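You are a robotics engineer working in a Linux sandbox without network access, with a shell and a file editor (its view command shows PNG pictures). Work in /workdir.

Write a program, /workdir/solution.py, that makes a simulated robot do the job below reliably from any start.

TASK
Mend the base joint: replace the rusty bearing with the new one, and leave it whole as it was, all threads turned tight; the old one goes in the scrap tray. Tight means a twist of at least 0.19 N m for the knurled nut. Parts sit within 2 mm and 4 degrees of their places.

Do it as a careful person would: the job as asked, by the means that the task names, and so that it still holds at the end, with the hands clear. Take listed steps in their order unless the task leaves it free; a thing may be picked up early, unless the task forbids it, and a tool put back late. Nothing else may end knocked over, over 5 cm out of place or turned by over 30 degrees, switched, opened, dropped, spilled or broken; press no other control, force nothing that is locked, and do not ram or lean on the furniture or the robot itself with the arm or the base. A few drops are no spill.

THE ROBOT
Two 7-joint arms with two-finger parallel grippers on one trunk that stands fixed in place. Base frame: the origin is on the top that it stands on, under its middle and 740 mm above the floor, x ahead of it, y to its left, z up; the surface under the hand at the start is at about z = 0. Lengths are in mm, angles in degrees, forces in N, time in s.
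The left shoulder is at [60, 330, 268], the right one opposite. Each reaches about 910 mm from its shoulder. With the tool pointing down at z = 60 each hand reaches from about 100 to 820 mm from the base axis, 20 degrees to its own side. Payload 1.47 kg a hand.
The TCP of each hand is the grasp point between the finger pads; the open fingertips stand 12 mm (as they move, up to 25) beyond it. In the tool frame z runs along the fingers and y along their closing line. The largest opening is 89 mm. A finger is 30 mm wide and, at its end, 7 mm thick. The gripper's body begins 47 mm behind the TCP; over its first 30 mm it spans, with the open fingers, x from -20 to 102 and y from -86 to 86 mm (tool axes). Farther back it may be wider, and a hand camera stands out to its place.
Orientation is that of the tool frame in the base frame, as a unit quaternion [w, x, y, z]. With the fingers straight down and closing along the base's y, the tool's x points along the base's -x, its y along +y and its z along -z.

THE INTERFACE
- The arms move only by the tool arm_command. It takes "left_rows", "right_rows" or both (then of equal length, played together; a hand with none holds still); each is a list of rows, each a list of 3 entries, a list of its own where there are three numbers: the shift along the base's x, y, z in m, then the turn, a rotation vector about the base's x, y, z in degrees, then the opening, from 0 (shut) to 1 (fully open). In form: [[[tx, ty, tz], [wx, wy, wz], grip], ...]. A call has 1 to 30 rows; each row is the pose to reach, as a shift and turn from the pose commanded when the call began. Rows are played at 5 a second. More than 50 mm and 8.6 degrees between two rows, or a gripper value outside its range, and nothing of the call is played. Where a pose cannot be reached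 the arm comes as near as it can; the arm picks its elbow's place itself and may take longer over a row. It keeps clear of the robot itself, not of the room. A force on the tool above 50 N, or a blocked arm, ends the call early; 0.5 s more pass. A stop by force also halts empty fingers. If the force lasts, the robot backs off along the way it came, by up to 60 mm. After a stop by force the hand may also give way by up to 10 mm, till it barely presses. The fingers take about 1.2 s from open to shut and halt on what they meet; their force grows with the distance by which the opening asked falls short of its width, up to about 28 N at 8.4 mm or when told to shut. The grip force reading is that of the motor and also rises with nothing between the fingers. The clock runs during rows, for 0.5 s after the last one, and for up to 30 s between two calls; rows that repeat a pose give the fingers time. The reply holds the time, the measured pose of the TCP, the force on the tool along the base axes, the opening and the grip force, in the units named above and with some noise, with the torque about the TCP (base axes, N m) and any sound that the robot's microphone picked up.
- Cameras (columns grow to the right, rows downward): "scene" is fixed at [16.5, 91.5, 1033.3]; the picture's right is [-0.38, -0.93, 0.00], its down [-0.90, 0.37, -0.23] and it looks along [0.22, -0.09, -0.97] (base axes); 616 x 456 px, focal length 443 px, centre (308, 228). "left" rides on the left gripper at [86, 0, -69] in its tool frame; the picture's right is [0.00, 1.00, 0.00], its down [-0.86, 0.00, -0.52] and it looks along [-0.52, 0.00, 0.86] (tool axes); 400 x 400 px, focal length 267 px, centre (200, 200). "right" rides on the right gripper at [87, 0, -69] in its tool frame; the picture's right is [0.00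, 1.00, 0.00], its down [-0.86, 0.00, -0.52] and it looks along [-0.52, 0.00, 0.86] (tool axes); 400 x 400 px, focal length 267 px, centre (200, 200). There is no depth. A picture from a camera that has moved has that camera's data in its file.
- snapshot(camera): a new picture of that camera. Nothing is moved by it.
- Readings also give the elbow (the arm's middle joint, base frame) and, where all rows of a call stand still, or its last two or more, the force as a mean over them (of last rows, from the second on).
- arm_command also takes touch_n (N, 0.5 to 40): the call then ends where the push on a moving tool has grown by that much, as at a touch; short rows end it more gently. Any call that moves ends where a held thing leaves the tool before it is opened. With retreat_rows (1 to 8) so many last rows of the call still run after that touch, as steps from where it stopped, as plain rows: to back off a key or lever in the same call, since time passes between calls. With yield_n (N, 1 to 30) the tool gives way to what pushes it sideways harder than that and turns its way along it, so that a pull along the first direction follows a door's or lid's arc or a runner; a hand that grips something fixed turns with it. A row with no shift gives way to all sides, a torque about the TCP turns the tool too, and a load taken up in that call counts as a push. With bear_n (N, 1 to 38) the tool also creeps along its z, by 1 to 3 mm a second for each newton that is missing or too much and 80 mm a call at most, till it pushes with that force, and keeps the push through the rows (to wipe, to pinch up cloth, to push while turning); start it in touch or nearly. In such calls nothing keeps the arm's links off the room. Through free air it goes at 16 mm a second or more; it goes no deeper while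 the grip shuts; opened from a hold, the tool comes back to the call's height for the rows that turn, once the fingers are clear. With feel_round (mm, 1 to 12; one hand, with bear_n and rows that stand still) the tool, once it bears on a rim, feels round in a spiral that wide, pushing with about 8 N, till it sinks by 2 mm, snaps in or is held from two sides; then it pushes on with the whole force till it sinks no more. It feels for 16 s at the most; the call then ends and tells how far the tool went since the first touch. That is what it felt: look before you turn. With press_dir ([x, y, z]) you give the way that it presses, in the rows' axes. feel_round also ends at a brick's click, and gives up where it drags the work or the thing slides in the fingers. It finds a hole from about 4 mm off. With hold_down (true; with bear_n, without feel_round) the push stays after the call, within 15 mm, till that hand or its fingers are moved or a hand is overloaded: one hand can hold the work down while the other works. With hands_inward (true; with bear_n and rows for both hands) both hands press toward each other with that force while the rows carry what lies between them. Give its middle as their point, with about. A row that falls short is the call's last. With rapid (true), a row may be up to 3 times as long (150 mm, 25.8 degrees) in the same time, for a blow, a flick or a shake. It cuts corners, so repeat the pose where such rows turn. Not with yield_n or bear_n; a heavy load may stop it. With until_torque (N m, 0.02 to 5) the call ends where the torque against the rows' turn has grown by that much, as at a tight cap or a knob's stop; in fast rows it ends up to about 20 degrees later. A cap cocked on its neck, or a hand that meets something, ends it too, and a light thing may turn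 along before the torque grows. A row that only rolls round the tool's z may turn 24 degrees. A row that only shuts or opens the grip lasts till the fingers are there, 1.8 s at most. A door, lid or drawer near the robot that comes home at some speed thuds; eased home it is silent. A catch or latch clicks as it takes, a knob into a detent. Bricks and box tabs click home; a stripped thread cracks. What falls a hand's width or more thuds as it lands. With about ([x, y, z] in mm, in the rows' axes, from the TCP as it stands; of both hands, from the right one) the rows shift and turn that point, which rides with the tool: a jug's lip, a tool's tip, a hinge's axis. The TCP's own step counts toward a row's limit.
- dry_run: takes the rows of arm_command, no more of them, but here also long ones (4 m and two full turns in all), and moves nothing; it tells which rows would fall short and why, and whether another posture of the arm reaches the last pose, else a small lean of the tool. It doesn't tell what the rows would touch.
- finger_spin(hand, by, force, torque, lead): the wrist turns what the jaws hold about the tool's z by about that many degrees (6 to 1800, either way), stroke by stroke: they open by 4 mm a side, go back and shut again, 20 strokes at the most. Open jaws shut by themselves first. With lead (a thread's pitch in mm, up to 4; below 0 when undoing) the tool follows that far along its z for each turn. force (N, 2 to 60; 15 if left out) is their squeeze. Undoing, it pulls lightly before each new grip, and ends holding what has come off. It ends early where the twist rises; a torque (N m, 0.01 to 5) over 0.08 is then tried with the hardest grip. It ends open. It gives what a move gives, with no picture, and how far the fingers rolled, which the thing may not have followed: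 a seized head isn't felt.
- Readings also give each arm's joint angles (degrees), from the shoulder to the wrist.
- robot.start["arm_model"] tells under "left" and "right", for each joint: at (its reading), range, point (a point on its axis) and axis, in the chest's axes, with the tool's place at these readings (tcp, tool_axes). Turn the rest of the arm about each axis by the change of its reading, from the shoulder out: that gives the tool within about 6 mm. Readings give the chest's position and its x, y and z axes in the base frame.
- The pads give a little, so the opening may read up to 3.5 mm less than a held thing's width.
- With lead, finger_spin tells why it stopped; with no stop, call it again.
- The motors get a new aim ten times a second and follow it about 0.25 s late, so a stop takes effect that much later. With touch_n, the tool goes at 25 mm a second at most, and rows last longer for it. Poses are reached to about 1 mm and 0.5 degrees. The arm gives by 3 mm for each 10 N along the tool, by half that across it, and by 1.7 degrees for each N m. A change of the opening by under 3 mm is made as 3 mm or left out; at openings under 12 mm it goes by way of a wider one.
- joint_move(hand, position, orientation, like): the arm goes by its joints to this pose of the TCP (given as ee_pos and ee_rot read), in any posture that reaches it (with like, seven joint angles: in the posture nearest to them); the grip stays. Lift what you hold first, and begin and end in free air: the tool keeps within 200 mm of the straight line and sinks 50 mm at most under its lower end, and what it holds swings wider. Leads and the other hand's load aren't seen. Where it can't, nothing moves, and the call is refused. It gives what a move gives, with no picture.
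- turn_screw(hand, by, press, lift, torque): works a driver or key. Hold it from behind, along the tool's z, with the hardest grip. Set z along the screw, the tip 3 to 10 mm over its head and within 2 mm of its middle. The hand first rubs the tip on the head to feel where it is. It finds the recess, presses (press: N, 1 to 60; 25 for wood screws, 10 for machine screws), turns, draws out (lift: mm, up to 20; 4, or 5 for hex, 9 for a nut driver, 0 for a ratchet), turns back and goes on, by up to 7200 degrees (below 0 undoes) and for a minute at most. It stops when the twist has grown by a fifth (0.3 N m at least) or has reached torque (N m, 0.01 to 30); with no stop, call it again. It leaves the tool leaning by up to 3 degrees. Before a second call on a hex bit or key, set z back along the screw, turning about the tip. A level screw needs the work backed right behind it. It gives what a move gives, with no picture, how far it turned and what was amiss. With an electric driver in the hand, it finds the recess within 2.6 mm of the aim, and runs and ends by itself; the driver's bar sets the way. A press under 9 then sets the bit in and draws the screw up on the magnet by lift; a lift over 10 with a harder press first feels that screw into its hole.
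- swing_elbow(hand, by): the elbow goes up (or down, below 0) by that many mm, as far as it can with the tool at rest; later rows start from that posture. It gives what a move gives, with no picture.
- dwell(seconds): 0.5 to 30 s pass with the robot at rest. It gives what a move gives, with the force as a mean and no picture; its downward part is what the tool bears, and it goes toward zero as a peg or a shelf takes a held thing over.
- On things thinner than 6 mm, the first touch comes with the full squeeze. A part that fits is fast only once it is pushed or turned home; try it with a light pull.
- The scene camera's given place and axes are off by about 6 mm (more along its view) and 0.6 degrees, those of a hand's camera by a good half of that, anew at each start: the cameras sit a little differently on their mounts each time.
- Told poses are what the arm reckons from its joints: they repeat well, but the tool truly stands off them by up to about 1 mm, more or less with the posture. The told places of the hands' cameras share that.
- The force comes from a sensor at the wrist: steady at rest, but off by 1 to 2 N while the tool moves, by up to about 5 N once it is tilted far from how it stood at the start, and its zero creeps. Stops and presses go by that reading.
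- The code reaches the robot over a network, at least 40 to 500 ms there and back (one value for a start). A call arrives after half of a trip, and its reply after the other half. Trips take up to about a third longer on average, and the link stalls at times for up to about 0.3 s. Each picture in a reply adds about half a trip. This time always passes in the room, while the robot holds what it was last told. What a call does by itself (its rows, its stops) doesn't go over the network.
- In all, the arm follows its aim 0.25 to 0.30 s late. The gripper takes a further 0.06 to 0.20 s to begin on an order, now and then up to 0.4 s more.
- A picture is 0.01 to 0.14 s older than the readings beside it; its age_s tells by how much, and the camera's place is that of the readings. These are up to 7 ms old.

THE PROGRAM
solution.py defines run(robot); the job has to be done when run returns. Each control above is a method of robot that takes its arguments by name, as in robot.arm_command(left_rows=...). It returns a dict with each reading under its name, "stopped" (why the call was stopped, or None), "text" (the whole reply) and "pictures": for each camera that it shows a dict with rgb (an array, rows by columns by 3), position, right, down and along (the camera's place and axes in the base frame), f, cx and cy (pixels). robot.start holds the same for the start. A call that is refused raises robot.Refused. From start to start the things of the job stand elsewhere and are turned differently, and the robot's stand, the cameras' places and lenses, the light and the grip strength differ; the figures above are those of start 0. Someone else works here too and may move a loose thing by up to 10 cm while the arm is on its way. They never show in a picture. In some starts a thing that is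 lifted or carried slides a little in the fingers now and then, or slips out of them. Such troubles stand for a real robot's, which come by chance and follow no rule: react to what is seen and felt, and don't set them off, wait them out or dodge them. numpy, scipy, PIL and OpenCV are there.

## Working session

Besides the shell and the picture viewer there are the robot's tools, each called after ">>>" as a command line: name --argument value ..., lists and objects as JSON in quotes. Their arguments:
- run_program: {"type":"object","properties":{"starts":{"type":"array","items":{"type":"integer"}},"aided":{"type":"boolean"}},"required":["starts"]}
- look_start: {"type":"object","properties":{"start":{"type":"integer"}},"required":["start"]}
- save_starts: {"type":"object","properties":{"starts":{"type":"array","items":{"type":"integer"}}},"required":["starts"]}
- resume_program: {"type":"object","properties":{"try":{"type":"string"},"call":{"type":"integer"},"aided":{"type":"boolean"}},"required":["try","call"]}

Start 0 reads:
time: 0.0
left_ee_pos: [387.4, 253.1, 314.1]
left_ee_rot: [-0.001, 0.0, 1.0, 0.001]
left_ft_force: [0.0, 0.0, 0.0]
left_torque: [0.0, 0.0, 0.0]
left_opening: 88.8
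left_grip_force: 0.0
left_joint angles: [51.4, -32.9, -29.0, 128.5, -15.5, 81.4, -151.1]
left_elbow: [5.0, 440.1, 539.2]
right_ee_pos: [456.1, -77.3, 382.7]
right_ee_rot: [0.0, -0.001, 1.0, 0.0]
right_ft_force: [0.0, 0.0, 0.0]
right_torque: [0.0, 0.0, 0.0]
right_opening: 88.8
right_grip_force: 0.0
right_joint angles: [26.9, -0.7, 5.6, 92.3, 0.1, 88.3, -147.5]
right_elbow: [101.0, -302.8, 562.1]
chest position: [-0.1, 0.1, 268.1]
chest axes: [[1.0, 0.0004, 0.0], [-0.0004, 1.0, 0.0], [0.0, 0.0, 1.0]]
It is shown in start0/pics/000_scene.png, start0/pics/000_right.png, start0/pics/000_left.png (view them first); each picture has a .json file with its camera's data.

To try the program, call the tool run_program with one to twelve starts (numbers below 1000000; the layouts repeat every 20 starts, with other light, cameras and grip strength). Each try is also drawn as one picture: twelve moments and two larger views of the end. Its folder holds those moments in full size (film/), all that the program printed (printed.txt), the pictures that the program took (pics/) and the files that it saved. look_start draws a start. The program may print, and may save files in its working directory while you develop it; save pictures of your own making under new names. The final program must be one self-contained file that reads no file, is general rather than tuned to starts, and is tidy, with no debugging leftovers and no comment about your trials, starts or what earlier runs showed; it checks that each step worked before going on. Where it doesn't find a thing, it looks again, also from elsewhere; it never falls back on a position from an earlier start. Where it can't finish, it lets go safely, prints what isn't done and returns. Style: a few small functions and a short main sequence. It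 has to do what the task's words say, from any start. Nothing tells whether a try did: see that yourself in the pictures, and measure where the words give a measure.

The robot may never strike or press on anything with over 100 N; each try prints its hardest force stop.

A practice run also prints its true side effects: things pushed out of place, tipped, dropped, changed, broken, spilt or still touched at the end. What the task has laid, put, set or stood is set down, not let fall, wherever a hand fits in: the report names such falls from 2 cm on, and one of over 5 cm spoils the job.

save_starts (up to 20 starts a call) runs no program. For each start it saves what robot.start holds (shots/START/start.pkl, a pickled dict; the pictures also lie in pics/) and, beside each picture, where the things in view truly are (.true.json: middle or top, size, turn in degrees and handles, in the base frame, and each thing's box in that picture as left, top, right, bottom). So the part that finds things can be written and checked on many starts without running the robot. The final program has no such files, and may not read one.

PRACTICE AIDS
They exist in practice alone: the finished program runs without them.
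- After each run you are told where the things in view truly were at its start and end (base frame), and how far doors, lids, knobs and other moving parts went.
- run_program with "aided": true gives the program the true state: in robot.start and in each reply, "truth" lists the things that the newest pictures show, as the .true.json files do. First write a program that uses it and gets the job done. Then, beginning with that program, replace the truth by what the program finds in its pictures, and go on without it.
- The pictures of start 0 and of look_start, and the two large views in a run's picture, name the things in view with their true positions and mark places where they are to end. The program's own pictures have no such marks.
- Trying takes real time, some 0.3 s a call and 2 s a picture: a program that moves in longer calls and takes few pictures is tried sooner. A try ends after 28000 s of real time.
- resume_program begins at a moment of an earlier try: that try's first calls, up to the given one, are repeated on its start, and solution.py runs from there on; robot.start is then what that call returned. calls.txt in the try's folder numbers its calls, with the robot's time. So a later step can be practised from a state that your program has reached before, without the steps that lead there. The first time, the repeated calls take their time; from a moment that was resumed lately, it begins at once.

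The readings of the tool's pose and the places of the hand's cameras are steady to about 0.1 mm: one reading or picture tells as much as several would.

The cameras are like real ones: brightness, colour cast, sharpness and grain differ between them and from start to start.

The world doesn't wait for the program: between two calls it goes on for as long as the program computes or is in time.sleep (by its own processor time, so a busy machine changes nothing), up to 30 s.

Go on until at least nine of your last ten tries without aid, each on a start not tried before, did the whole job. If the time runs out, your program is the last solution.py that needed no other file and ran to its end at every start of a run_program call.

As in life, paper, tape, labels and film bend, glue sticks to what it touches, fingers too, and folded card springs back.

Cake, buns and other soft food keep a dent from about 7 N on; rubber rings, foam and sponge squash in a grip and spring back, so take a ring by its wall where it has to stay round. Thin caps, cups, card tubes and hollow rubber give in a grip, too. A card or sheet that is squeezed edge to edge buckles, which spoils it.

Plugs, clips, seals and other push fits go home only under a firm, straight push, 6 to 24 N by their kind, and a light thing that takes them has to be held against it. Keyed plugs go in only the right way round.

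```bash
cd /workdir; ls -laR . | head -50; cat start0/pics/*.json
```

```text
.:
total 16
drwxr-xr-x  4 agent agent 4096 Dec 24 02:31 .
drwxr-xr-x 22 root  root  4096 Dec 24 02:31 ..
drwxr-xr-x  2 agent agent 4096 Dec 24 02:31 pics
drwxr-xr-x  3 agent agent 4096 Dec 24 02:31 start0

./pics:
total 8
drwxr-xr-x 2 agent agent 4096 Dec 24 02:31 .
drwxr-xr-x 4 agent agent 4096 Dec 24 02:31 ..

./start0:
total 12
drwxr-xr-x 3 agent agent 4096 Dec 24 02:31 .
drwxr-xr-x 4 agent agent 4096 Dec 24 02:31 ..
drwxr-xr-x 2 agent agent 4096 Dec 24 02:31 pics

./start0/pics:
total 792
drwxr-xr-x 2 agent agent   4096 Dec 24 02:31 .
drwxr-xr-x 3 agent agent   4096 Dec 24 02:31 ..
-rw-r--r-- 1 agent agent    190 Jan  1  1970 000_left.json
-rw-r--r-- 1 agent agent 183097 Jan  1  1970 000_left.png
-rw-r--r-- 1 agent agent    193 Jan  1  1970 000_right.json
-rw-r--r-- 1 agent agent 237558 Jan  1  1970 000_right.png
-rw-r--r-- 1 agent agent    192 Jan  1  1970 000_scene.json
-rw-r--r-- 1 agent agent 367333 Jan  1  1970 000_scene.png
{"position": [300.8, 251.9, 381.9], "right": [0.0006, 1.0, -0.0009], "down": [0.8565, 0.0, 0.5162], "along": [0.5162, -0.0011, -0.8565], "f": 266.6, "cx": 200.0, "cy": 200.0, "age_s": 0.089}{"position": [368.0, -77.7, 450.7], "right": [0.0002, 1.0, -0.0013], "down": [0.8555, 0.0005, 0.5177], "along": [0.5177, -0.0012, -0.8555], "f": 266.6, "cx": 200.0, "cy": 200.0, "age_s": 0.116}{"position": [16.5, 91.5, 1033.3], "right": [-0.38, -0.925, 0.0], "down": [-0.8995, 0.3695, -0.2332], "along": [0.2157, -0.0886, -0.9724], "f": 443.3, "cx": 308.0, "cy": 228.0, "age_s": 0.094}
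```

View /workdir/start0/pics/000_scene.png

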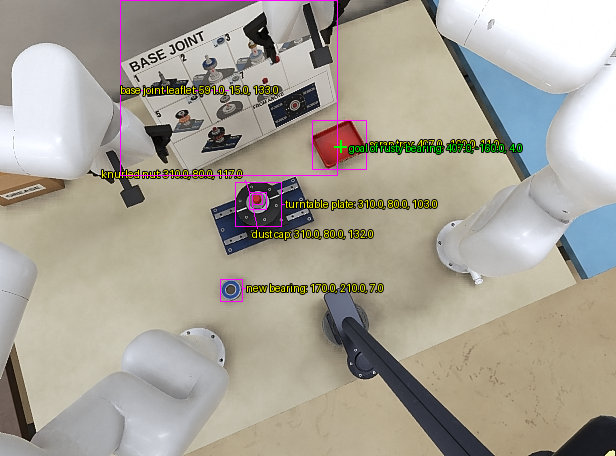

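View /workdir/start0/pics/000_right.png

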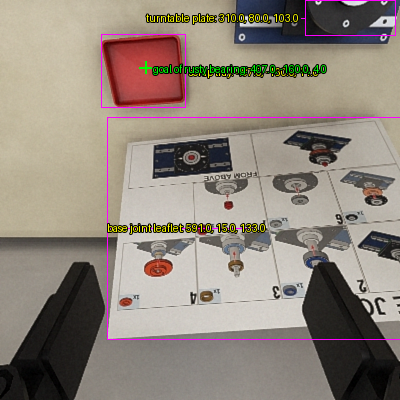

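View /workdir/start0/pics/000_left.png

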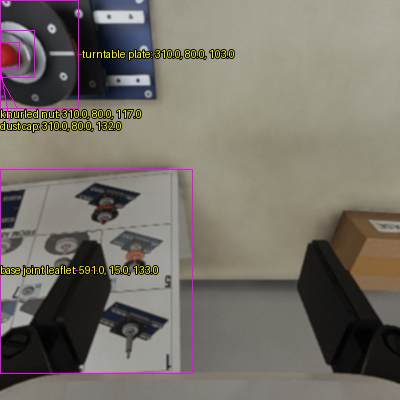

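>>> save_starts --starts '[0,1,2,3,4,5,6,7,8,9,10,11,12,13,14,15,16,17,18,19]'

```text
shots/0: start.pkl, pics/000_scene.true.json, pics/000_right.true.json, pics/000_left.true.json
shots/1: start.pkl, pics/000_scene.true.json, pics/000_right.true.json, pics/000_left.true.json
shots/2: start.pkl, pics/000_scene.true.json, pics/000_right.true.json, pics/000_left.true.json
shots/3: start.pkl, pics/000_scene.true.json, pics/000_right.true.json, pics/000_left.true.json
shots/4: start.pkl, pics/000_scene.true.json, pics/000_right.true.json, pics/000_left.true.json
shots/5: start.pkl, pics/000_scene.true.json, pics/000_right.true.json, pics/000_left.true.json
shots/6: start.pkl, pics/000_scene.true.json, pics/000_right.true.json, pics/000_left.true.json
shots/7: start.pkl, pics/000_scene.true.json, pics/000_right.true.json, pics/000_left.true.json
shots/8: start.pkl, pics/000_scene.true.json, pics/000_right.true.json, pics/000_left.true.json
start 9: the simulator could not run this start; take another
shots/10: start.pkl, pics/000_scene.true.json, pics/000_right.true.json, pics/000_left.true.json
shots/11: start.pkl, pics/000_scene.true.json, pics/000_right.true.json, pics/000_left.true.json
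shots/12: start.pkl, pics/000_scene.true.json, pics/000_right.true.json, pics/000_left.true.json
shots/13: start.pkl, pics/000_scene.true.json, pics/000_right.true.json, pics/000_left.true.json
shots/14: start.pkl, pics/000_scene.true.json, pics/000_right.true.json, pics/000_left.true.json
shots/15: start.pkl, pics/000_scene.true.json, pics/000_right.true.json, pics/000_left.true.json
shots/16: start.pkl, pics/000_scene.true.json, pics/000_right.true.json, pics/000_left.true.json
shots/17: start.pkl, pics/000_scene.true.json, pics/000_right.true.json, pics/000_left.true.json
shots/18: start.pkl, pics/000_scene.true.json, pics/000_right.true.json, pics/000_left.true.json
shots/19: start.pkl, pics/000_scene.true.json, pics/000_right.true.json, pics/000_left.true.json
```

```bash
cd /workdir; ls -R shots | head -30; cat shots/0/pics/*scene.true.json; nproc; python3 -V; python3 -c "import cv2,scipy,numpy;print(cv2.__version__,scipy.__version__,numpy.__version__)"
```

```text
shots:
0
1
10
11
12
13
14
15
16
17
18
19
2
3
4
5
6
7
8

shots/0:
pics
start.pkl

shots/0/pics:
000_left.json
000_left.png
000_left.true.json
000_right.json
{"time_s": 0.0, "things": [{"name": "new bearing", "centre": [170.0, 210.0, 7.0], "size": [47.0, 47.0, 14.0], "yaw": 60.0, "tilt": 0, "foot_top_z": [0.0, 14.0], "box": [220, 279, 242, 301]}, {"name": "turntable plate", "centre": [310.0, 80.0, 103.0], "size": [100.0, 100.0, 15.0], "yaw": -90.0, "tilt": 0, "foot_top_z": [95.0, 110.0], "box": [235, 182, 281, 226]}, {"name": "knurled nut", "centre": [310.0, 80.0, 117.0], "size": [36.0, 36.0, 12.0], "yaw": -90.0, "tilt": 0, "foot_top_z": [111.0, 123.0], "box": [249, 192, 266, 209]}, {"name": "dust cap", "centre": [310.0, 80.0, 132.0], "size": [19.0, 19.0, 15.0], "yaw": -90.0, "tilt": 0, "foot_top_z": [124.0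, 139.0], "box": [252, 194, 262, 204]}, {"name": "joint scrap", "top": [407.0, -160.0, 4.0], "size": [104.0, 84.0], "yaw": -86.0}, {"name": "base joint leaflet", "centre": [591.0, 15.0, 133.0], "size": [420.0, 193.0, 265.0], "yaw": -84.0, "tilt": 0, "foot_top_z": [0.0, 265.0], "box": [120, 0, 337, 175]}, {"name": "scrap tray", "centre": [407.0, -160.0, 11.0], "size": [110.0, 90.0, 22.0], "yaw": -86.0, "tilt": 0, "foot_top_z": [0.0, 22.0], "box": [312, 120, 366, 169]}]}2
Python 3.13.15
4.12.0 1.16.1 2.3.5
```

```bash
cd /workdir; cat > /tmp/a.py <<'E'
import json,glob,pickle,numpy as np
from PIL import Image
for s in range(20):
    try: d=json.load(open(f'shots/{s}/pics/000_scene.true.json'))
    except: continue
    st=pickle.load(open(f'shots/{s}/start.pkl','rb'))
    print(s,st['left_ee_pos'],st['right_ee_pos'],st['chest position'] if 'chest position' in st else '', st['pictures']['scene']['position'],st['pictures']['scene']['f'],st['pictures']['left']['f'])
    for t in d['things']:
        print('    ',t['name'],t.get('centre',t.get('top')),t['size'],t['yaw'])
print(st.keys()); print(st['text']); print(st['arm_model'])
E
python3 /tmp/a.py
```

```text
0 [387.4, 253.1, 314.1] [456.1, -77.3, 382.7] [-0.1, 0.1, 268.1] [  16.5   91.5 1033.3] 443.3 266.6
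     new bearing [170.0, 210.0, 7.0] [47.0, 47.0, 14.0] 60.0
     turntable plate [310.0, 80.0, 103.0] [100.0, 100.0, 15.0] -90.0
     knurled nut [310.0, 80.0, 117.0] [36.0, 36.0, 12.0] -90.0
     dust cap [310.0, 80.0, 132.0] [19.0, 19.0, 15.0] -90.0
     joint scrap [407.0, -160.0, 4.0] [104.0, 84.0] -86.0
     base joint leaflet [591.0, 15.0, 133.0] [420.0, 193.0, 265.0] -84.0
     scrap tray [407.0, -160.0, 11.0] [110.0, 90.0, 22.0] -86.0
1 [235.2, 690.1, 379.3] [463.2, -3.8, 366.0] [0.1, 0.1, 268.1] [ 294.3  479.4 1100.4] 620.2 266.6
     new bearing [589.0, 353.0, 7.0] [47.0, 47.0, 14.0] -49.0
     turntable plate [347.0, 120.0, 103.0] [100.0, 100.0, 15.0] -135.0
     knurled nut [347.0, 120.0, 117.0] [36.0, 36.0, 12.0] -135.0
     dust cap [347.0, 120.0, 132.0] [19.0, 19.0, 15.0] -135.0
     joint scrap [134.0, -47.0, 4.0] [104.0, 84.0] -134.0
     base joint leaflet [566.0, 0.0, 133.0] [420.0, 193.0, 265.0] -146.0
2 [420.5, 438.1, 388.6] [390.8, 29.2, 317.3] [-0.0, 0.1, 268.0] [ 58.9 240.3 960.4] 626.4 266.6
     new bearing [552.0, 243.0, 7.0] [47.0, 47.0, 14.0] -97.0
     toothed pulley [347.0, 191.0, 88.0] [86.0, 86.0, 24.0] -135.0
     turntable plate [347.0, 191.0, 103.0] [100.0, 100.0, 15.0] -135.0
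     knurled nut [347.0, 191.0, 117.0] [36.0, 36.0, 12.0] -135.0
     dust cap [347.0, 191.0, 132.0] [19.0, 19.0, 15.0] -135.0
     joint scrap [190.0, 51.0, 4.0] [104.0, 84.0] -156.0
     base joint leaflet [522.0, -38.0, 133.0] [420.0, 193.0, 265.0] -139.0
     scrap tray [190.0, 51.0, 11.0] [110.0, 90.0, 22.0] -156.0
3 [407.7, 218.6, 325.3] [358.8, -156.8, 383.9] [0.0, 0.1, 268.1] [-105.4 -354.1  858.4] 626.4 266.6
     new bearing [365.0, 213.0, 7.0] [47.0, 47.0, 14.0] -77.0
     toothed pulley [360.0, 30.0, 88.0] [86.0, 86.0, 24.0] -90.0
     turntable plate [360.0, 30.0, 103.0] [100.0, 100.0, 15.0] -90.0
     knurled nut [360.0, 30.0, 117.0] [36.0, 36.0, 12.0] -90.0
     dust cap [360.0, 30.0, 132.0] [19.0, 19.0, 15.0] -90.0
     joint scrap [388.0, -241.0, 4.0] [104.0, 84.0] -90.0
     base joint leaflet [606.0, 135.0, 133.0] [420.0, 193.0, 265.0] -95.0
     scrap tray [388.0, -241.0, 11.0] [110.0, 90.0, 22.0] -90.0
4 [387.1, 253.7, 381.1] [384.0, -77.4, 369.8] [0.0, -0.2, 268.0] [ -72.5   88.1 1011.1] 500.7 266.6
     new bearing [164.0, 242.0, 7.0] [47.0, 47.0, 14.0] 0.0
     turntable plate [210.0, 80.0, 103.0] [100.0, 100.0, 15.0] -90.0
     knurled nut [210.0, 80.0, 117.0] [36.0, 36.0, 12.0] -90.0
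     dust cap [210.0, 80.0, 132.0] [19.0, 19.0, 15.0] -90.0
     joint scrap [273.0, -209.0, 4.0] [104.0, 84.0] -66.0
     base joint leaflet [489.0, 26.0, 133.0] [420.0, 193.0, 265.0] -95.0
     scrap tray [273.0, -209.0, 11.0] [110.0, 90.0, 22.0] -66.0
5 [354.7, 166.3, 338.6] [373.6, -119.2, 365.2] [0.0, 0.0, 268.2] [-68.9  84.  987.1] 523.6 266.6
     new bearing [191.0, 129.0, 7.0] [47.0, 47.0, 14.0] -148.0
     turntable plate [360.0, 30.0, 103.0] [100.0, 100.0, 15.0] -90.0
     knurled nut [360.0, 30.0, 117.0] [36.0, 36.0, 12.0] -90.0
     dust cap [360.0, 30.0, 132.0] [19.0, 19.0, 15.0] -90.0
     joint scrap [388.0, -162.0, 4.0] [104.0, 84.0] -95.0
     scrap tray [388.0, -162.0, 11.0] [110.0, 90.0, 22.0] -95.0
     base joint leaflet [656.0, -47.0, 133.0] [420.0, 193.0, 265.0] -90.0
6 [364.9, 142.3, 386.1] [360.5, -154.3, 351.6] [-0.0, -0.3, 267.9] [  46.1  222.9 1017.1] 559.5 266.6
     new bearing [192.0, 204.0, 7.0] [47.0, 47.0, 14.0] -90.0
     turntable plate [260.0, 30.0, 103.0] [100.0, 100.0, 15.0] -90.0
     knurled nut [260.0, 30.0, 117.0] [36.0, 36.0, 12.0] -90.0
     dust cap [260.0, 30.0, 132.0] [19.0, 19.0, 15.0] -90.0
     joint scrap [322.0, -220.0, 4.0] [104.0, 84.0] -96.0
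     scrap tray [322.0, -220.0, 11.0] [110.0, 90.0, 22.0] -96.0
     base joint leaflet [551.0, 106.0, 133.0] [420.0, 193.0, 265.0] -88.0
7 [372.4, 122.2, 357.2] [342.0, -191.0, 401.1] [0.1, -0.0, 268.1] [ 121.8 -830.2  353.2] 527.6 266.6
     new bearing [283.0, 228.0, 7.0] [47.0, 47.0, 14.0] -124.0
     toothed pulley [310.0, -20.0, 88.0] [86.0, 86.0, 24.0] -90.0
     turntable plate [310.0, -20.0, 103.0] [100.0, 100.0, 15.0] -90.0
     knurled nut [310.0, -20.0, 117.0] [36.0, 36.0, 12.0] -90.0
     dust cap [310.0, -20.0, 132.0] [19.0, 19.0, 15.0] -90.0
     rusty bearing [310.0, -20.0, 59.0] [47.0, 47.0, 14.0] -90.0
     joint scrap [277.0, -267.0, 4.0] [104.0, 84.0] -115.0
     base joint leaflet [596.0, -88.0, 133.0] [420.0, 193.0, 265.0] -91.0
     scrap tray [277.0, -267.0, 11.0] [110.0, 90.0, 22.0] -115.0
8 [332.5, 207.2, 384.7] [374.6, -114.2, 356.0] [-0.0, 0.2, 267.9] [-406.3  176.4  625.2] 609.8 266.6
     new bearing [408.0, 21.0, 7.0] [47.0, 47.0, 14.0] 37.0
     toothed pulley [347.0, 120.0, 88.0] [86.0, 86.0, 24.0] -135.0
     turntable plate [347.0, 120.0, 103.0] [100.0, 100.0, 15.0] -135.0
     knurled nut [347.0, 120.0, 117.0] [36.0, 36.0, 12.0] -135.0
     dust cap [347.0, 120.0, 132.0] [19.0, 19.0, 15.0] -135.0
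     rusty bearing [347.0, 120.0, 59.0] [47.0, 47.0, 14.0] -135.0
     joint scrap [194.0, -28.0, 4.0] [104.0, 84.0] -160.0
     base joint leaflet [604.0, -1.0, 133.0] [420.0, 193.0, 265.0] -139.0
     scrap tray [194.0, -28.0, 11.0] [110.0, 90.0, 22.0] -160.0
10 [364.4, 144.2, 332.2] [354.7, -165.4, 355.3] [-0.2, -0.2, 268.0] [-205.6  448.2  823.1] 580.9 266.6
     toothed pulley [160.0, 30.0, 88.0] [86.0, 86.0, 24.0] -90.0
     turntable plate [160.0, 30.0, 103.0] [100.0, 100.0, 15.0] -90.0
     knurled nut [160.0, 30.0, 117.0] [36.0, 36.0, 12.0] -90.0
     dust cap [160.0, 30.0, 132.0] [19.0, 19.0, 15.0] -90.0
     joint scrap [277.0, -244.0, 4.0] [104.0, 84.0] -88.0
     base joint leaflet [459.0, -26.0, 133.0] [420.0, 193.0, 265.0] -92.0
     scrap tray [277.0, -244.0, 11.0] [110.0, 90.0, 22.0] -88.0
11 [353.8, 167.0, 413.9] [368.6, -131.8, 402.1] [-0.0, 0.0, 268.0] [-59.1  80.1 994.1] 626.4 266.6
     new bearing [350.0, 187.0, 7.0] [47.0, 47.0, 14.0] 57.0
     turntable plate [260.0, 30.0, 103.0] [100.0, 100.0, 15.0] -90.0
     knurled nut [260.0, 30.0, 117.0] [36.0, 36.0, 12.0] -90.0
     dust cap [260.0, 30.0, 132.0] [19.0, 19.0, 15.0] -90.0
     joint scrap [220.0, -196.0, 4.0] [104.0, 84.0] -97.0
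     base joint leaflet [537.0, -94.0, 133.0] [420.0, 193.0, 265.0] -82.0
     scrap tray [220.0, -196.0, 11.0] [110.0, 90.0, 22.0] -97.0
12 [331.4, 207.8, 423.3] [373.0, -119.0, 412.6] [0.0, -0.0, 268.0] [  99.1   47.8 1033.7] 526.0 266.6
     new bearing [234.0, 76.0, 7.0] [47.0, 47.0, 14.0] 20.0
     toothed pulley [360.0, 130.0, 88.0] [86.0, 86.0, 24.0] -90.0
     turntable plate [360.0, 130.0, 103.0] [100.0, 100.0, 15.0] -90.0
     knurled nut [360.0, 130.0, 117.0] [36.0, 36.0, 12.0] -90.0
     dust cap [360.0, 130.0, 132.0] [19.0, 19.0, 15.0] -90.0
     joint scrap [338.0, -141.0, 4.0] [104.0, 84.0] -64.0
     scrap tray [338.0, -141.0, 11.0] [110.0, 90.0, 22.0] -64.0
13 [384.5, 545.3, 355.2] [390.2, 32.6, 356.2] [0.1, 0.0, 268.1] [-278.1   80.   721.6] 588.2 266.6
     new bearing [595.0, 348.0, 7.0] [47.0, 47.0, 14.0] 86.0
     toothed pulley [347.0, 191.0, 88.0] [86.0, 86.0, 24.0] -135.0
     turntable plate [347.0, 191.0, 103.0] [100.0, 100.0, 15.0] -135.0
     knurled nut [347.0, 191.0, 117.0] [36.0, 36.0, 12.0] -135.0
     dust cap [347.0, 191.0, 132.0] [19.0, 19.0, 15.0] -135.0
     joint scrap [194.0, 69.0, 4.0] [104.0, 84.0] -141.0
     base joint leaflet [588.0, 76.0, 133.0] [420.0, 193.0, 265.0] -131.0
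     scrap tray [194.0, 69.0, 11.0] [110.0, 90.0, 22.0] -141.0
14 [406.2, 221.6, 327.9] [365.0, -142.1, 386.3] [-0.3, 0.0, 268.0] [-194.4  380.2  850.2] 615.1 266.6
     new bearing [226.0, 190.0, 7.0] [47.0, 47.0, 14.0] 23.0
     toothed pulley [360.0, 30.0, 88.0] [86.0, 86.0, 24.0] -90.0
     turntable plate [360.0, 30.0, 103.0] [100.0, 100.0, 15.0] -90.0
     knurled nut [360.0, 30.0, 117.0] [36.0, 36.0, 12.0] -90.0
     dust cap [360.0, 30.0, 132.0] [19.0, 19.0, 15.0] -90.0
     joint scrap [521.0, -224.0, 4.0] [104.0, 84.0] -102.0
     base joint leaflet [573.0, 89.0, 133.0] [420.0, 193.0, 265.0] -79.0
     scrap tray [521.0, -224.0, 11.0] [110.0, 90.0, 22.0] -102.0
15 [461.6, 466.6, 404.2] [462.4, 21.5, 348.3] [-0.1, 0.2, 267.9] [ 41.1 214.3 987. ] 626.4 266.6
     new bearing [545.0, 346.0, 7.0] [47.0, 47.0, 14.0] -128.0
     turntable plate [382.0, 155.0, 103.0] [100.0, 100.0, 15.0] -135.0
     knurled nut [382.0, 155.0, 117.0] [36.0, 36.0, 12.0] -135.0
     dust cap [382.0, 155.0, 132.0] [19.0, 19.0, 15.0] -135.0
     joint scrap [261.0, -23.0, 4.0] [104.0, 84.0] -160.0
     base joint leaflet [491.0, -104.0, 133.0] [420.0, 193.0, 265.0] -133.0
     scrap tray [261.0, -23.0, 11.0] [110.0, 90.0, 22.0] -160.0
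16 [352.2, 170.3, 368.0] [372.0, -122.3, 383.3] [0.2, -0.1, 268.1] [ -87.9    4.3 1012. ] 598.8 266.6
     new bearing [153.0, 235.0, 7.0] [47.0, 47.0, 14.0] -2.0
     turntable plate [260.0, 30.0, 103.0] [100.0, 100.0, 15.0] -90.0
     knurled nut [260.0, 30.0, 117.0] [36.0, 36.0, 12.0] -90.0
     dust cap [260.0, 30.0, 132.0] [19.0, 19.0, 15.0] -90.0
     joint scrap [239.0, -234.0, 4.0] [104.0, 84.0] -102.0
     base joint leaflet [538.0, 19.0, 133.0] [420.0, 193.0, 265.0] -96.0
     scrap tray [239.0, -234.0, 11.0] [110.0, 90.0, 22.0] -102.0
17 [345.1, 477.5, 348.5] [316.1, 50.6, 377.2] [0.1, -0.2, 268.1] [  93.4  409.5 1053.3] 615.6 266.6
     new bearing [380.0, 383.0, 7.0] [47.0, 47.0, 14.0] -30.0
     toothed pulley [347.0, 191.0, 88.0] [86.0, 86.0, 24.0] -135.0
     turntable plate [347.0, 191.0, 103.0] [100.0, 100.0, 15.0] -135.0
     knurled nut [347.0, 191.0, 117.0] [36.0, 36.0, 12.0] -135.0
     dust cap [347.0, 191.0, 132.0] [19.0, 19.0, 15.0] -135.0
     joint scrap [178.0, 8.0, 4.0] [104.0, 84.0] -149.0
     base joint leaflet [583.0, 77.0, 133.0] [420.0, 193.0, 265.0] -143.0
     scrap tray [178.0, 8.0, 11.0] [110.0, 90.0, 22.0] -149.0
18 [385.1, 256.6, 341.4] [378.0, -103.9, 385.4] [0.0, -0.0, 268.1] [-311.5  493.6  681.8] 626.4 266.6
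     toothed pulley [210.0, 80.0, 88.0] [86.0, 86.0, 24.0] -90.0
     turntable plate [210.0, 80.0, 103.0] [100.0, 100.0, 15.0] -90.0
     knurled nut [210.0, 80.0, 117.0] [36.0, 36.0, 12.0] -90.0
     dust cap [210.0, 80.0, 132.0] [19.0, 19.0, 15.0] -90.0
     rusty bearing [210.0, 80.0, 59.0] [47.0, 47.0, 14.0] -90.0
     joint scrap [270.0, -214.0, 4.0] [104.0, 84.0] -81.0
     base joint leaflet [456.0, 144.0, 133.0] [420.0, 193.0, 265.0] -80.0
     scrap tray [270.0, -214.0, 11.0] [110.0, 90.0, 22.0] -81.0
19 [368.0, 442.0, 390.9] [462.3, -21.1, 325.8] [-0.0, 0.1, 268.1] [514.6 859.4 658.4] 607.2 266.6
     new bearing [391.0, 315.0, 7.0] [47.0, 47.0, 14.0] 123.0
     toothed pulley [382.0, 155.0, 88.0] [86.0, 86.0, 24.0] -135.0
     turntable plate [382.0, 155.0, 103.0] [100.0, 100.0, 15.0] -135.0
     knurled nut [382.0, 155.0, 117.0] [36.0, 36.0, 12.0] -135.0
     dust cap [382.0, 155.0, 132.0] [19.0, 19.0, 15.0] -135.0
     rusty bearing [382.0, 155.0, 59.0] [47.0, 47.0, 14.0] -135.0
     base joint leaflet [595.0, 65.0, 133.0] [420.0, 193.0, 265.0] -136.0
     scrap tray [202.0, -47.0, 11.0] [110.0, 90.0, 22.0] -173.0
dict_keys(['stopped', 'text', 'time', 'left_ee_pos', 'left_ee_rot', 'left_ft_force', 'left_torque', 'left_opening', 'left_grip_force', 'left_joint angles', 'left_elbow', 'right_ee_pos', 'right_ee_rot', 'right_ft_force', 'right_torque', 'right_opening', 'right_grip_force', 'right_joint angles', 'right_elbow', 'chest position', 'chest axes', 'pictures', 'arm_model'])
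time: 0.0
left_ee_pos: [368.0, 442.0, 390.9]
left_ee_rot: [0.0, 0.0, 1.0, -0.001]
left_ft_force: [0.0, 0.0, 0.0]
left_torque: [0.0, 0.0, 0.0]
left_opening: 88.9
left_grip_force: 0.0
left_joint angles: [-52.7, -30.6, 22.4, 115.8, 11.3, 92.9, 147.5]
left_elbow: [11.0, 232.0, 545.0]
right_ee_pos: [462.3, -21.1, 325.8]
right_ee_rot: [0.0, 0.0, 1.0, 0.0]
right_ft_force: [0.0, 0.0, 0.0]
right_torque: [0.0, 0.0, 0.0]
right_opening: 88.9
right_grip_force: 0.1
right_joint angles: [27.2, 5.6, 11.0, 94.2, -1.1, 80.2, -141.6]
right_elbow: [126.8, -284.1, 555.0]
chest position: [-0.0, 0.1, 268.1]
chest axes: [[1.0, -0.0002, 0.0], [0.0002, 1.0, 0.0], [0.0, 0.0, 1.0]]
{'left': {'at': [-52.66, -30.64, 22.45, 115.78, 11.28, 92.92, 147.54], 'range': [[-175.0, 175.0], [-116.0, 118.0], [-175.0, 175.0], [-3.0, 181.0], [-175.0, 175.0], [-95.0, 178.0], [-175.0, 175.0]], 'point': [[60.0, 330.0, 0.0], [60.0, 330.0, 0.0], [-30.6, 211.3, 252.1], [10.7, 232.3, 276.9], [304.0, 401.4, 369.9], [304.0, 401.4, 369.9], [368.1, 442.2, 272.8]], 'axis': [[0.0, 0.0, -1.0], [-0.7951, 0.6065, 0.0], [0.3091, 0.4052, -0.8604], [-0.5355, 0.8218, 0.1946], [-0.8421, -0.537, -0.05], [-0.5376, 0.8432, -0.0008], [0.0004, 0.0013, 1.0]], 'slides': [False, False, False, False, False, False, False], 'tcp': [368.0, 442.0, 123.0], 'tool_axes': [[-1.0, -0.001, 0.0004], [-0.001, 1.0, -0.0013], [-0.0004, -0.0013, -1.0]]}, 'right': {'at': [27.21, 5.65, 11.0, 94.25, -1.09, 80.22, -141.65], 'range': [[-175.0, 175.0], [-116.0, 118.0], [-175.0, 175.0], [-3.0, 181.0], [-175.0, 175.0], [-95.0, 178.0], [-175.0, 175.0]], 'point': [[60.0, -330.0, 0.0], [60.0, -330.0, 0.0], [85.6, -316.8, 291.6], [126.7, -284.5, 286.5], [402.7, -68.1, 304.7], [402.7, -68.1, 304.7], [462.2, -20.9, 207.6]], 'axis': [[0.0, 0.0, 1.0], [-0.4572, 0.8894, 0.0],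 [0.0875, 0.045, 0.9951], [-0.6177, 0.7862, 0.0188], [0.7729, 0.6113, -0.1701], [-0.6203, 0.7843, 0.0001], [-0.0002, -0.0001, -1.0]], 'slides': [False, False, False, False, False, False, False], 'tcp': [462.2, -21.0, 57.8], 'tool_axes': [[-1.0, 0.0002, 0.0002], [0.0002, 1.0, -0.0001], [-0.0002, -0.0001, -1.0]]}}
```

```bash
cd /workdir; cat > /tmp/a.py <<'E'
from PIL import Image, ImageDraw
import os
ss=[s for s in range(20) if s!=9]
for k in range(0,19,6):
    im=Image.new('RGB',(616*3,456*2))
    for i,s in enumerate(ss[k:k+6]):
        a=Image.open(f'shots/{s}/pics/000_scene.png').convert('RGB'); ImageDraw.Draw(a).text((5,5),str(s),fill=(255,255,0))
        im.paste(a,(616*(i%3),456*(i//3)))
    im.save(f'/tmp/m{k//6}.png')
E
python3 /tmp/a.py
```

```text
(no output)
```

View /tmp/m0.png

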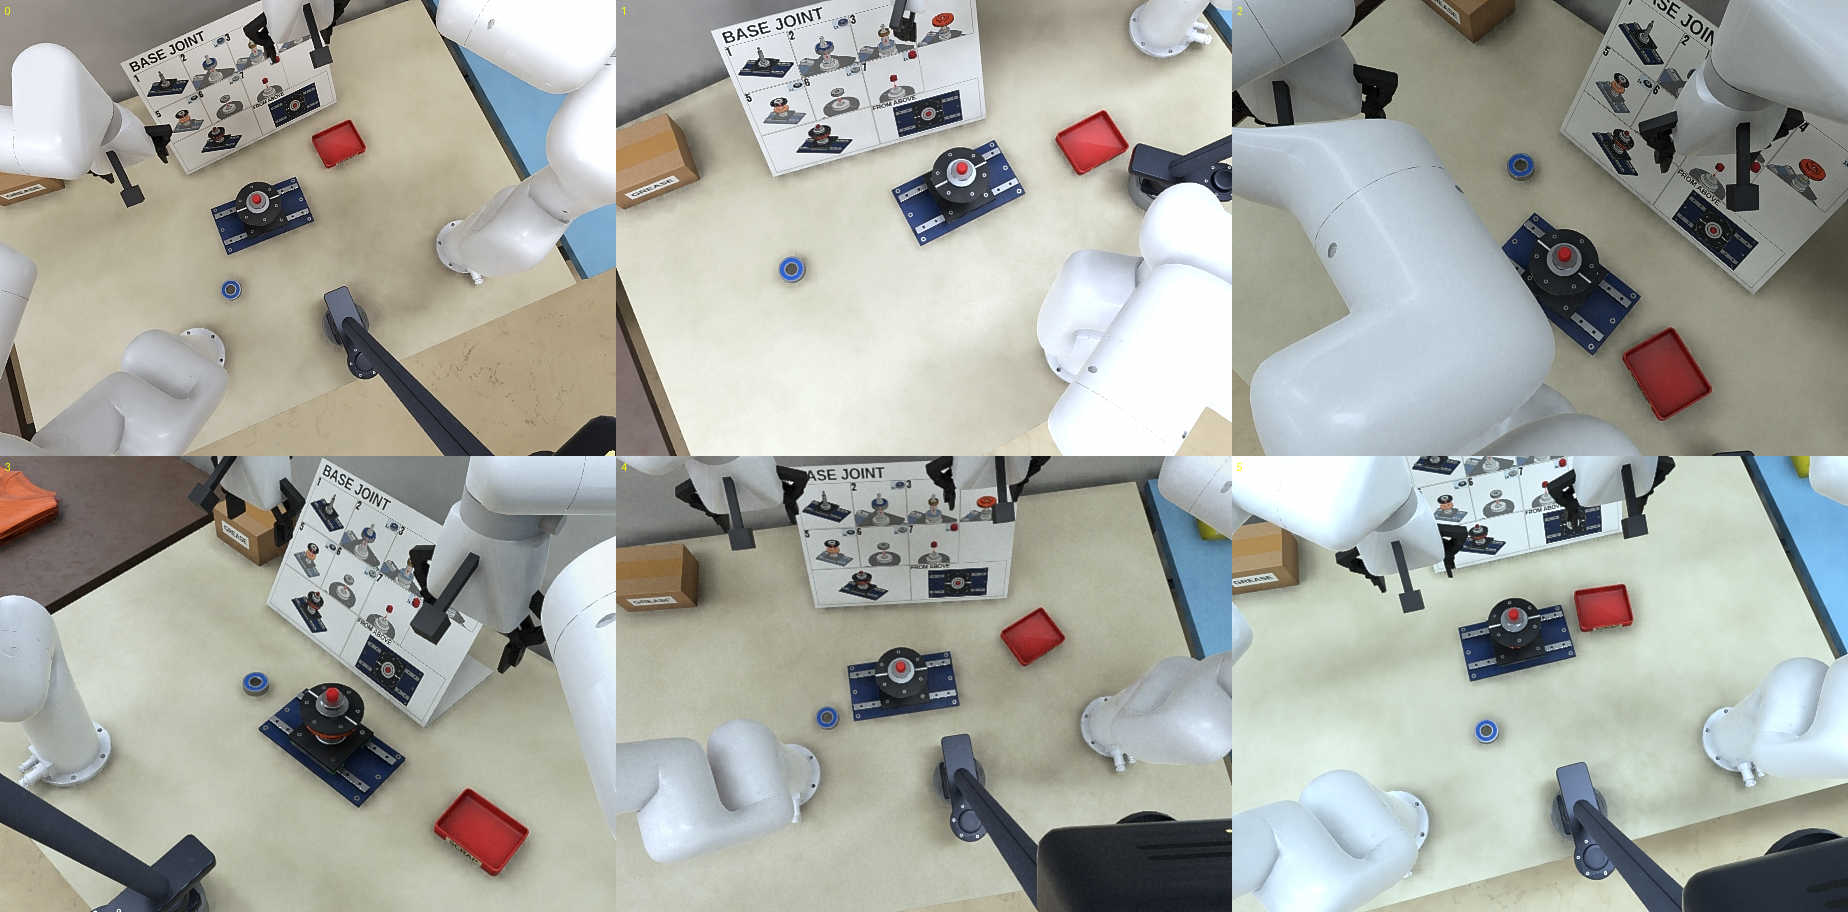

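View /tmp/m1.png

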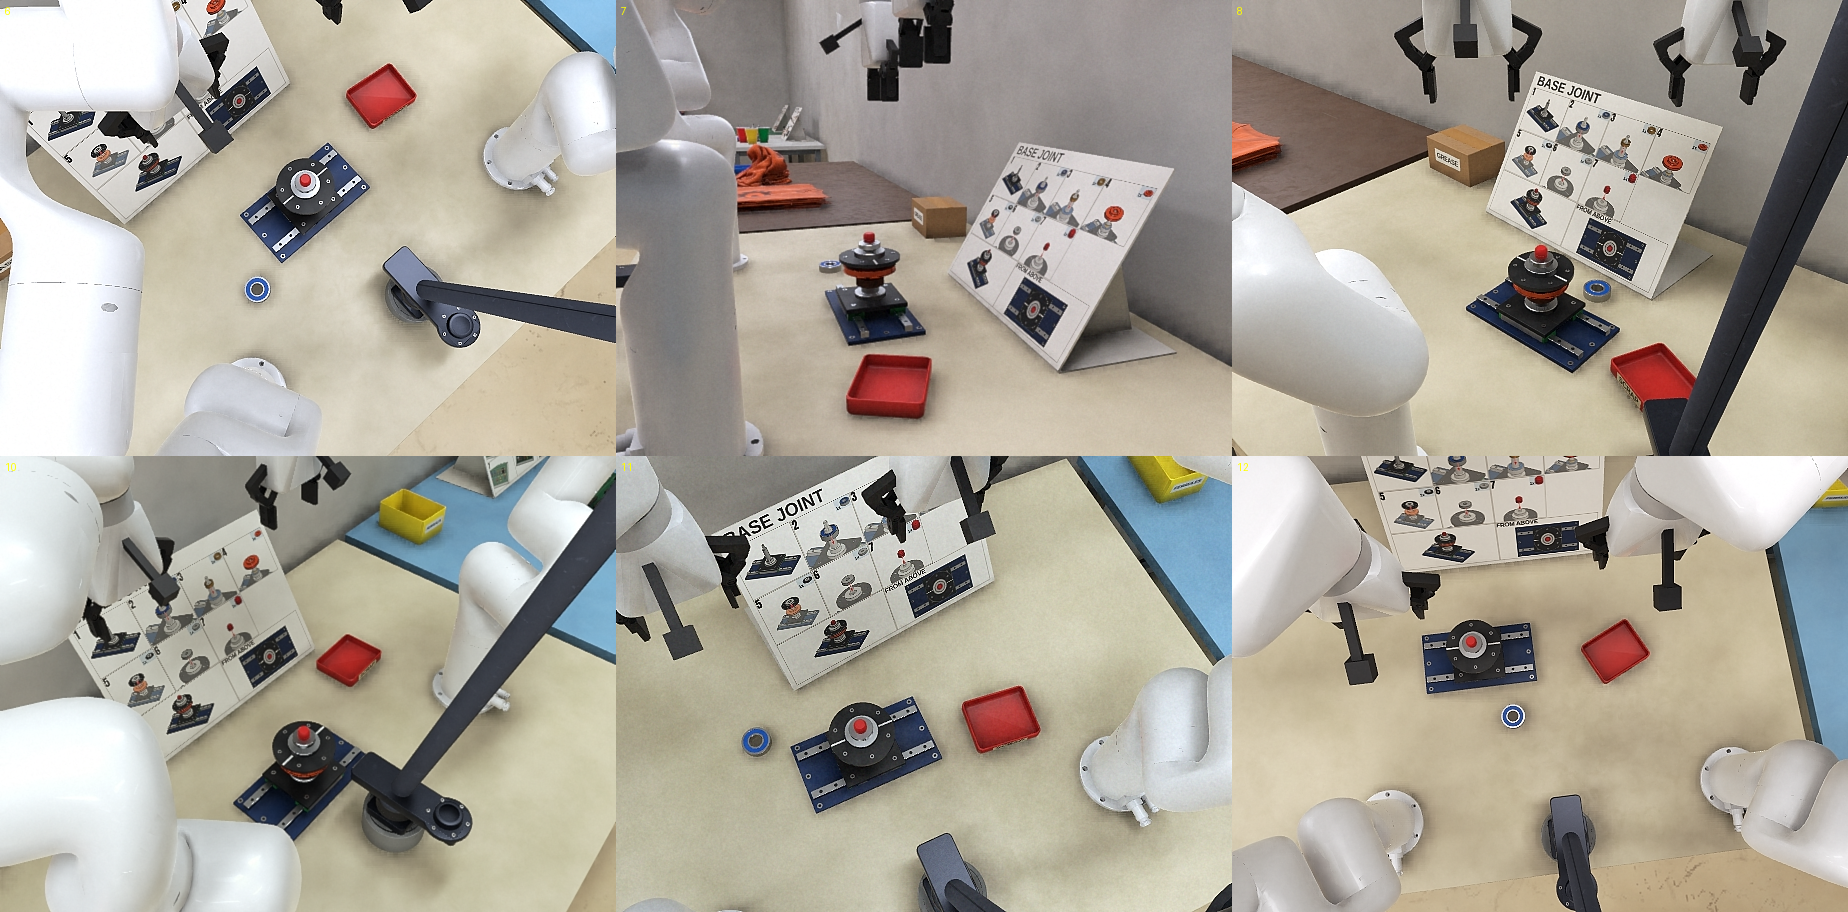

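View /tmp/m2.png

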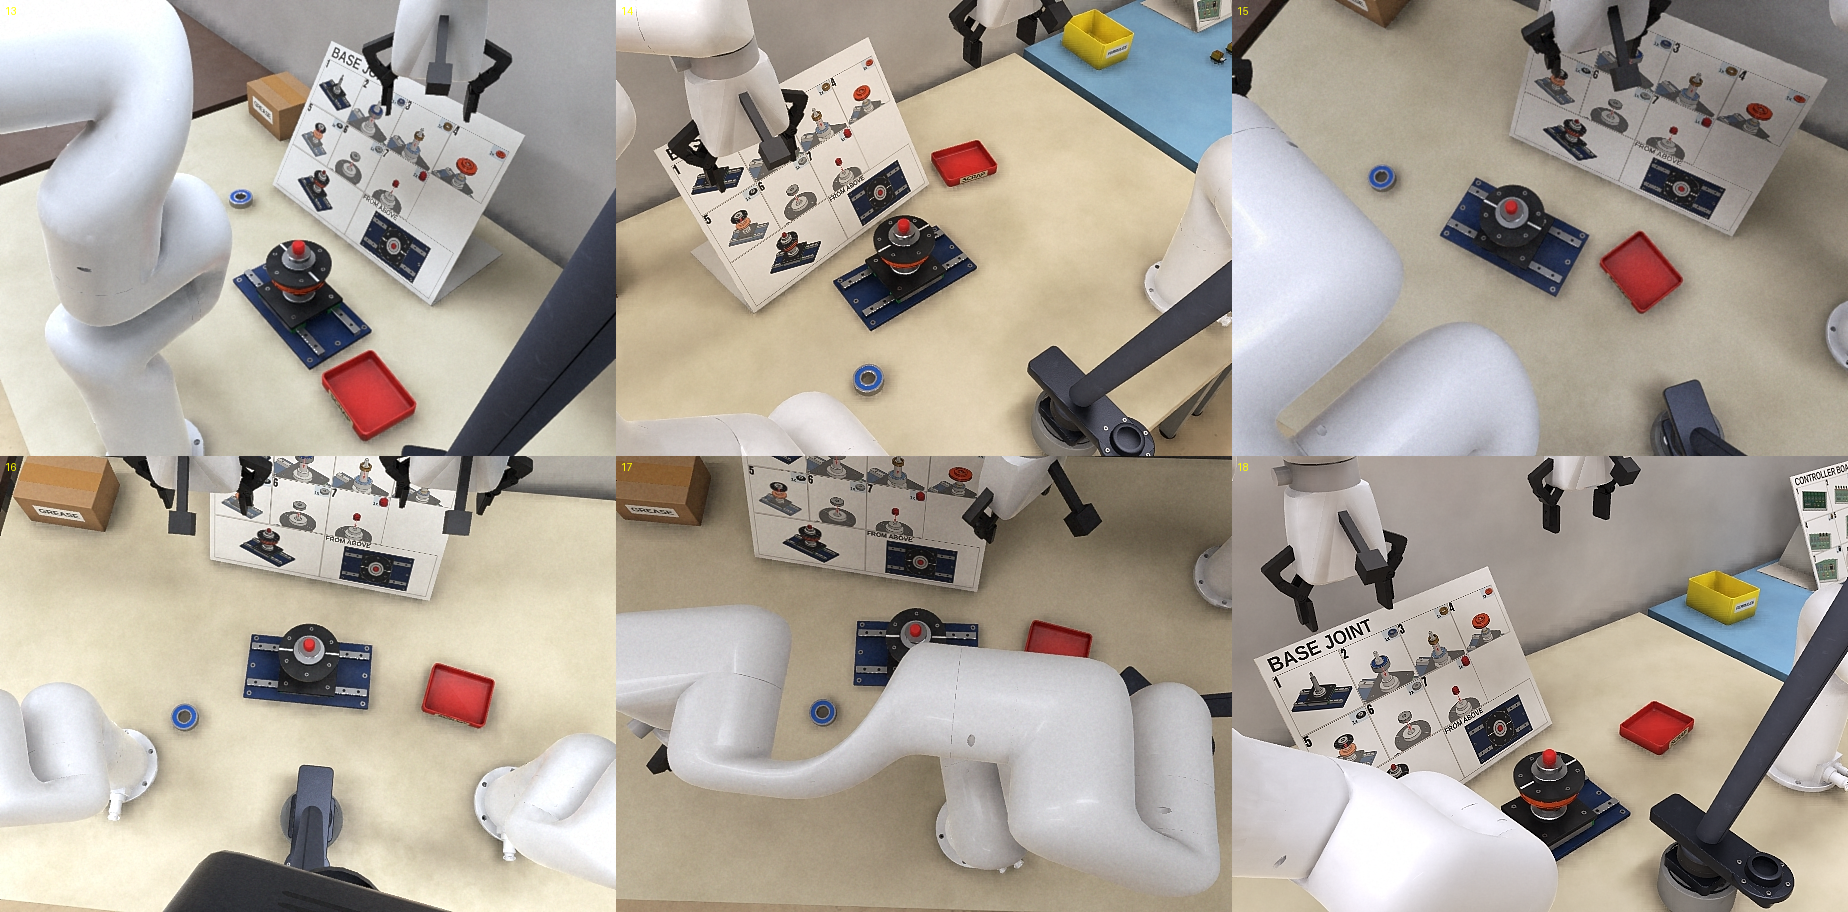

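```bash
mkdir -p /workdir/dev; cd /workdir; cat > dev/base.py <<'E'
import numpy as np, cv2, pickle
from scipy.spatial.transform import Rotation as Rot
DOWN = Rot.from_quat([0,1,0,0])
def tool(yaw=0., pitch=0.):
    return Rot.from_euler('z',yaw,degrees=True)*Rot.from_euler('y',-pitch,degrees=True)*DOWN
class Arm:
    def __init__(s,robot,hand):
        s.robot,s.hand=robot,hand; s.r=robot.start; s.grip=s.r[hand+'_opening']/88.9
        s.grip=min(1,max(0,s.grip))
    @property
    def pos(s): return np.array(s.r[s.hand+'_ee_pos'],float)
    @property
    def rot(s):
        w,x,y,z=s.r[s.hand+'_ee_rot']; return Rot.from_quat([x,y,z,w])
    def get(s,k): return s.r[s.hand+'_'+k]
    def rows(s,rows,**kw):
        s.r=s.robot.arm_command(**{s.hand+'_rows':rows},**kw); return s.r
    def move(s,pos=None,rot=None,grip=None,step=40,**kw):
        if grip is not None: s.grip=grip
        d=np.zeros(3) if pos is None else np.array(pos,float)-s.pos
        w=np.zeros(3) if rot is None else (rot*s.rot.inv()).as_rotvec(degrees=True)
        n=int(max(1,np.ceil(np.linalg.norm(d)/step),np.ceil(np.linalg.norm(w)/8)))
        rows=[[list(d*i/n/1000),list(w*i/n),s.grip] for i in range(1,n+1)]
        return s.rows(rows,**kw)
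    def snap(s): return s.robot.snapshot(camera=s.hand)['pictures'][s.hand]
    def show(s,tag=''):
        print(tag,s.r['time'],'pos',s.pos,'F',s.get('ft_force'),'T',s.get('torque'),'open',s.get('opening'),s.get('grip_force'),'stop',s.r['stopped'])
E
cat > dev/t1.py <<'E'
def run(robot):
    L=Arm(robot,'left'); R=Arm(robot,'right')
    print(robot.start['truth'])
    r=L.move([250,420,350]); print(r['text']); print(r.keys(), r['pictures'].keys())
    for p,pitch in [([470,0,300],25),([500,-90,260],25),([510,0,260],25),([500,110,260],25),([470,110,190],25),([470,0,190],25),([470,-90,190],25)]:
        r=R.move(p,tool(0,pitch)); R.show(); 
        if 'right' not in r['pictures']: R.snap()
    R.move([330,-90,300],tool(0,0))
    R.move([310,-90,200],tool(90,20)); R.show(); R.snap()
    R.move([310,-40,140],tool(90,40)); R.show(); R.snap()
    R.move([310,-40,220],tool(90,0)); R.show()
    R.move([310,80,180],tool(90,0)); R.show(); r=robot.snapshot(camera='right'); print(r['text'],r['truth'])
E
cat dev/base.py dev/t1.py > solution.py
```

```text
(no output)
```

>>> run_program --starts '[0]' --aided true

```text
start 0: the program ran to its end; ended at 32 s after 23 calls; force stops 0; side effects: none; picture: runs/002_start0/film.png
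truly, at the start (base frame, mm): new bearing middle [170.0, 210.0, 7.0], turned 60.0 degrees; turntable plate middle [310.0, 80.0, 103.0], turned -90.0 degrees; knurled nut middle [310.0, 80.0, 117.0], turned -90.0 degrees; dust cap middle [310.0, 80.0, 132.0], turned -90.0 degrees; joint scrap top [407.0, -160.0, 4.0], turned -86.0 degrees; base joint leaflet middle [591.0, 15.0, 133.0], turned -84.0 degrees; scrap tray middle [407.0, -160.0, 11.0], turned -86.0 degrees
truly, at the end (base frame, mm): new bearing middle [170.0, 210.0, 7.0], turned 60.0 degrees; turntable plate middle [310.0, 80.0, 103.0], turned -90.0 degrees; knurled nut middle [310.0, 80.0, 117.0], turned -90.0 degrees; dust cap middle [310.0, 80.0, 132.0], turned -90.0 degrees; joint scrap top [407.0, -160.0, 4.0], turned -86.0 degrees; base joint leaflet middle [591.0, 15.0, 133.0], turned -84.0 degrees; scrap tray middle [407.0, -160.0, 11.0], turned -86.0 degrees
68.1]
chest axes: [[1.0, 0.0, 0.0], [0.0, 1.0, 0.0], [0.0, 0.0, 1.0]]
dict_keys(['stopped', 'text', 'time', 'left_ee_pos', 'left_ee_rot', 'left_ft_force', 'left_torque', 'left_opening', 'left_grip_force', 'left_joint angles', 'left_elbow', 'right_ee_pos', 'right_ee_rot', 'right_ft_force', 'right_torque', 'right_opening', 'right_grip_force', 'right_joint angles', 'right_elbow', "left joints allow a turn about the tool's z of", 'chest position', 'chest axes', 'truth', 'pictures']) dict_keys([])
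 3.8 pos [4.699e+02 2.000e-01 3.005e+02] F [-0.3, -0.2, 0.6] T [0.04, -0.03, 0.0] open 88.8 0.0 stop None
 5.8 pos [500.2 -90.5 259.8] F [0.2, 0.0, 0.1] T [-0.01, 0.02, -0.01] open 88.8 0.0 stop None
 7.9 pos [510.    0.9 258.8] F [-0.4, 0.4, -0.6] T [-0.04, -0.1, -0.02] open 88.8 0.0 stop None
 10.8 pos [500.  108.7 260.8] F [-0.4, -0.2, -0.3] T [0.02, -0.07, 0.0] open 88.8 0.0 stop None
 13.4 pos [469.6 111.  190.1] F [-0.3, 0.0, 0.0] T [0.0, -0.05, -0.01] open 88.8 0.0 stop None
 16.3 pos [470.2   0.8 189.9] F [-0.2, 0.1, 0.0] T [-0.01, -0.03, -0.01] open 88.8 0.1 stop None
 18.5 pos [470.1 -90.8 190.2] F [-0.3, 0.1, -0.2] T [-0.02, -0.05, -0.02] open 88.8 0.1 stop None
 25.0 pos [310.6 -91.6 200.7] F [-0.3, 0.0, 0.0] T [-0.02, -0.04, -0.02] open 88.8 0.0 stop None
 27.5 pos [309.4 -78.5 186.6] F [0.0, -0.1, 0.1] T [0.0, 0.0, -0.01] open 88.8 0.0 stop None
 29.8 pos [310.3 -40.2 219.5] F [-0.1, -0.1, -0.5] T [0.02, 0.0, 0.0] open 88.8 0.1 stop None
 31.5 pos [309.8  80.5 179.7] F [-0.1, -0.4, 0.0] T [0.06, -0.01, 0.0] open 88.8 0.1 stop None
taken [{'name': 'new bearing', 'centre': [170.0, 210.0, 7.0], 'size': [47.0, 47.0, 14.0], 'yaw': 60.0, 'tilt': 0, 'foot_top_z': [0.0, 14.0]}, {'name': 'turntable plate', 'centre': [310.0, 80.0, 103.0], 'size': [100.0, 100.0, 15.0], 'yaw': -90.0, 'tilt': 0, 'foot_top_z': [95.0, 110.0]}, {'name': 'knurled nut', 'centre': [310.0, 80.0, 117.0], 'size': [36.0, 36.0, 12.0], 'yaw': -90.0, 'tilt': 0, 'foot_top_z': [111.0, 123.0]}, {'name': 'dust cap', 'centre': [310.0, 80.0, 132.0], 'size': [19.0, 19.0, 15.0], 'yaw': -90.0, 'tilt': 0, 'foot_top_z': [124.0, 139.0]}, {'name': 'joint scrap', 'top': [407.0, -160.0, 4.0], 'size': [104.0, 84.0], 'yaw': -86.0}, {'name': 'base joint leaflet', 'centre': [591.0, 15.0, 133.0], 'size': [420.0, 193.0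, 265.0], 'yaw': -84.0, 'tilt': 0, 'foot_top_z': [0.0, 265.0]}, {'name': 'scrap tray', 'centre': [407.0, -160.0, 11.0], 'size': [110.0, 90.0, 22.0], 'yaw': -86.0, 'tilt': 0, 'foot_top_z': [0.0, 22.0]}]
```

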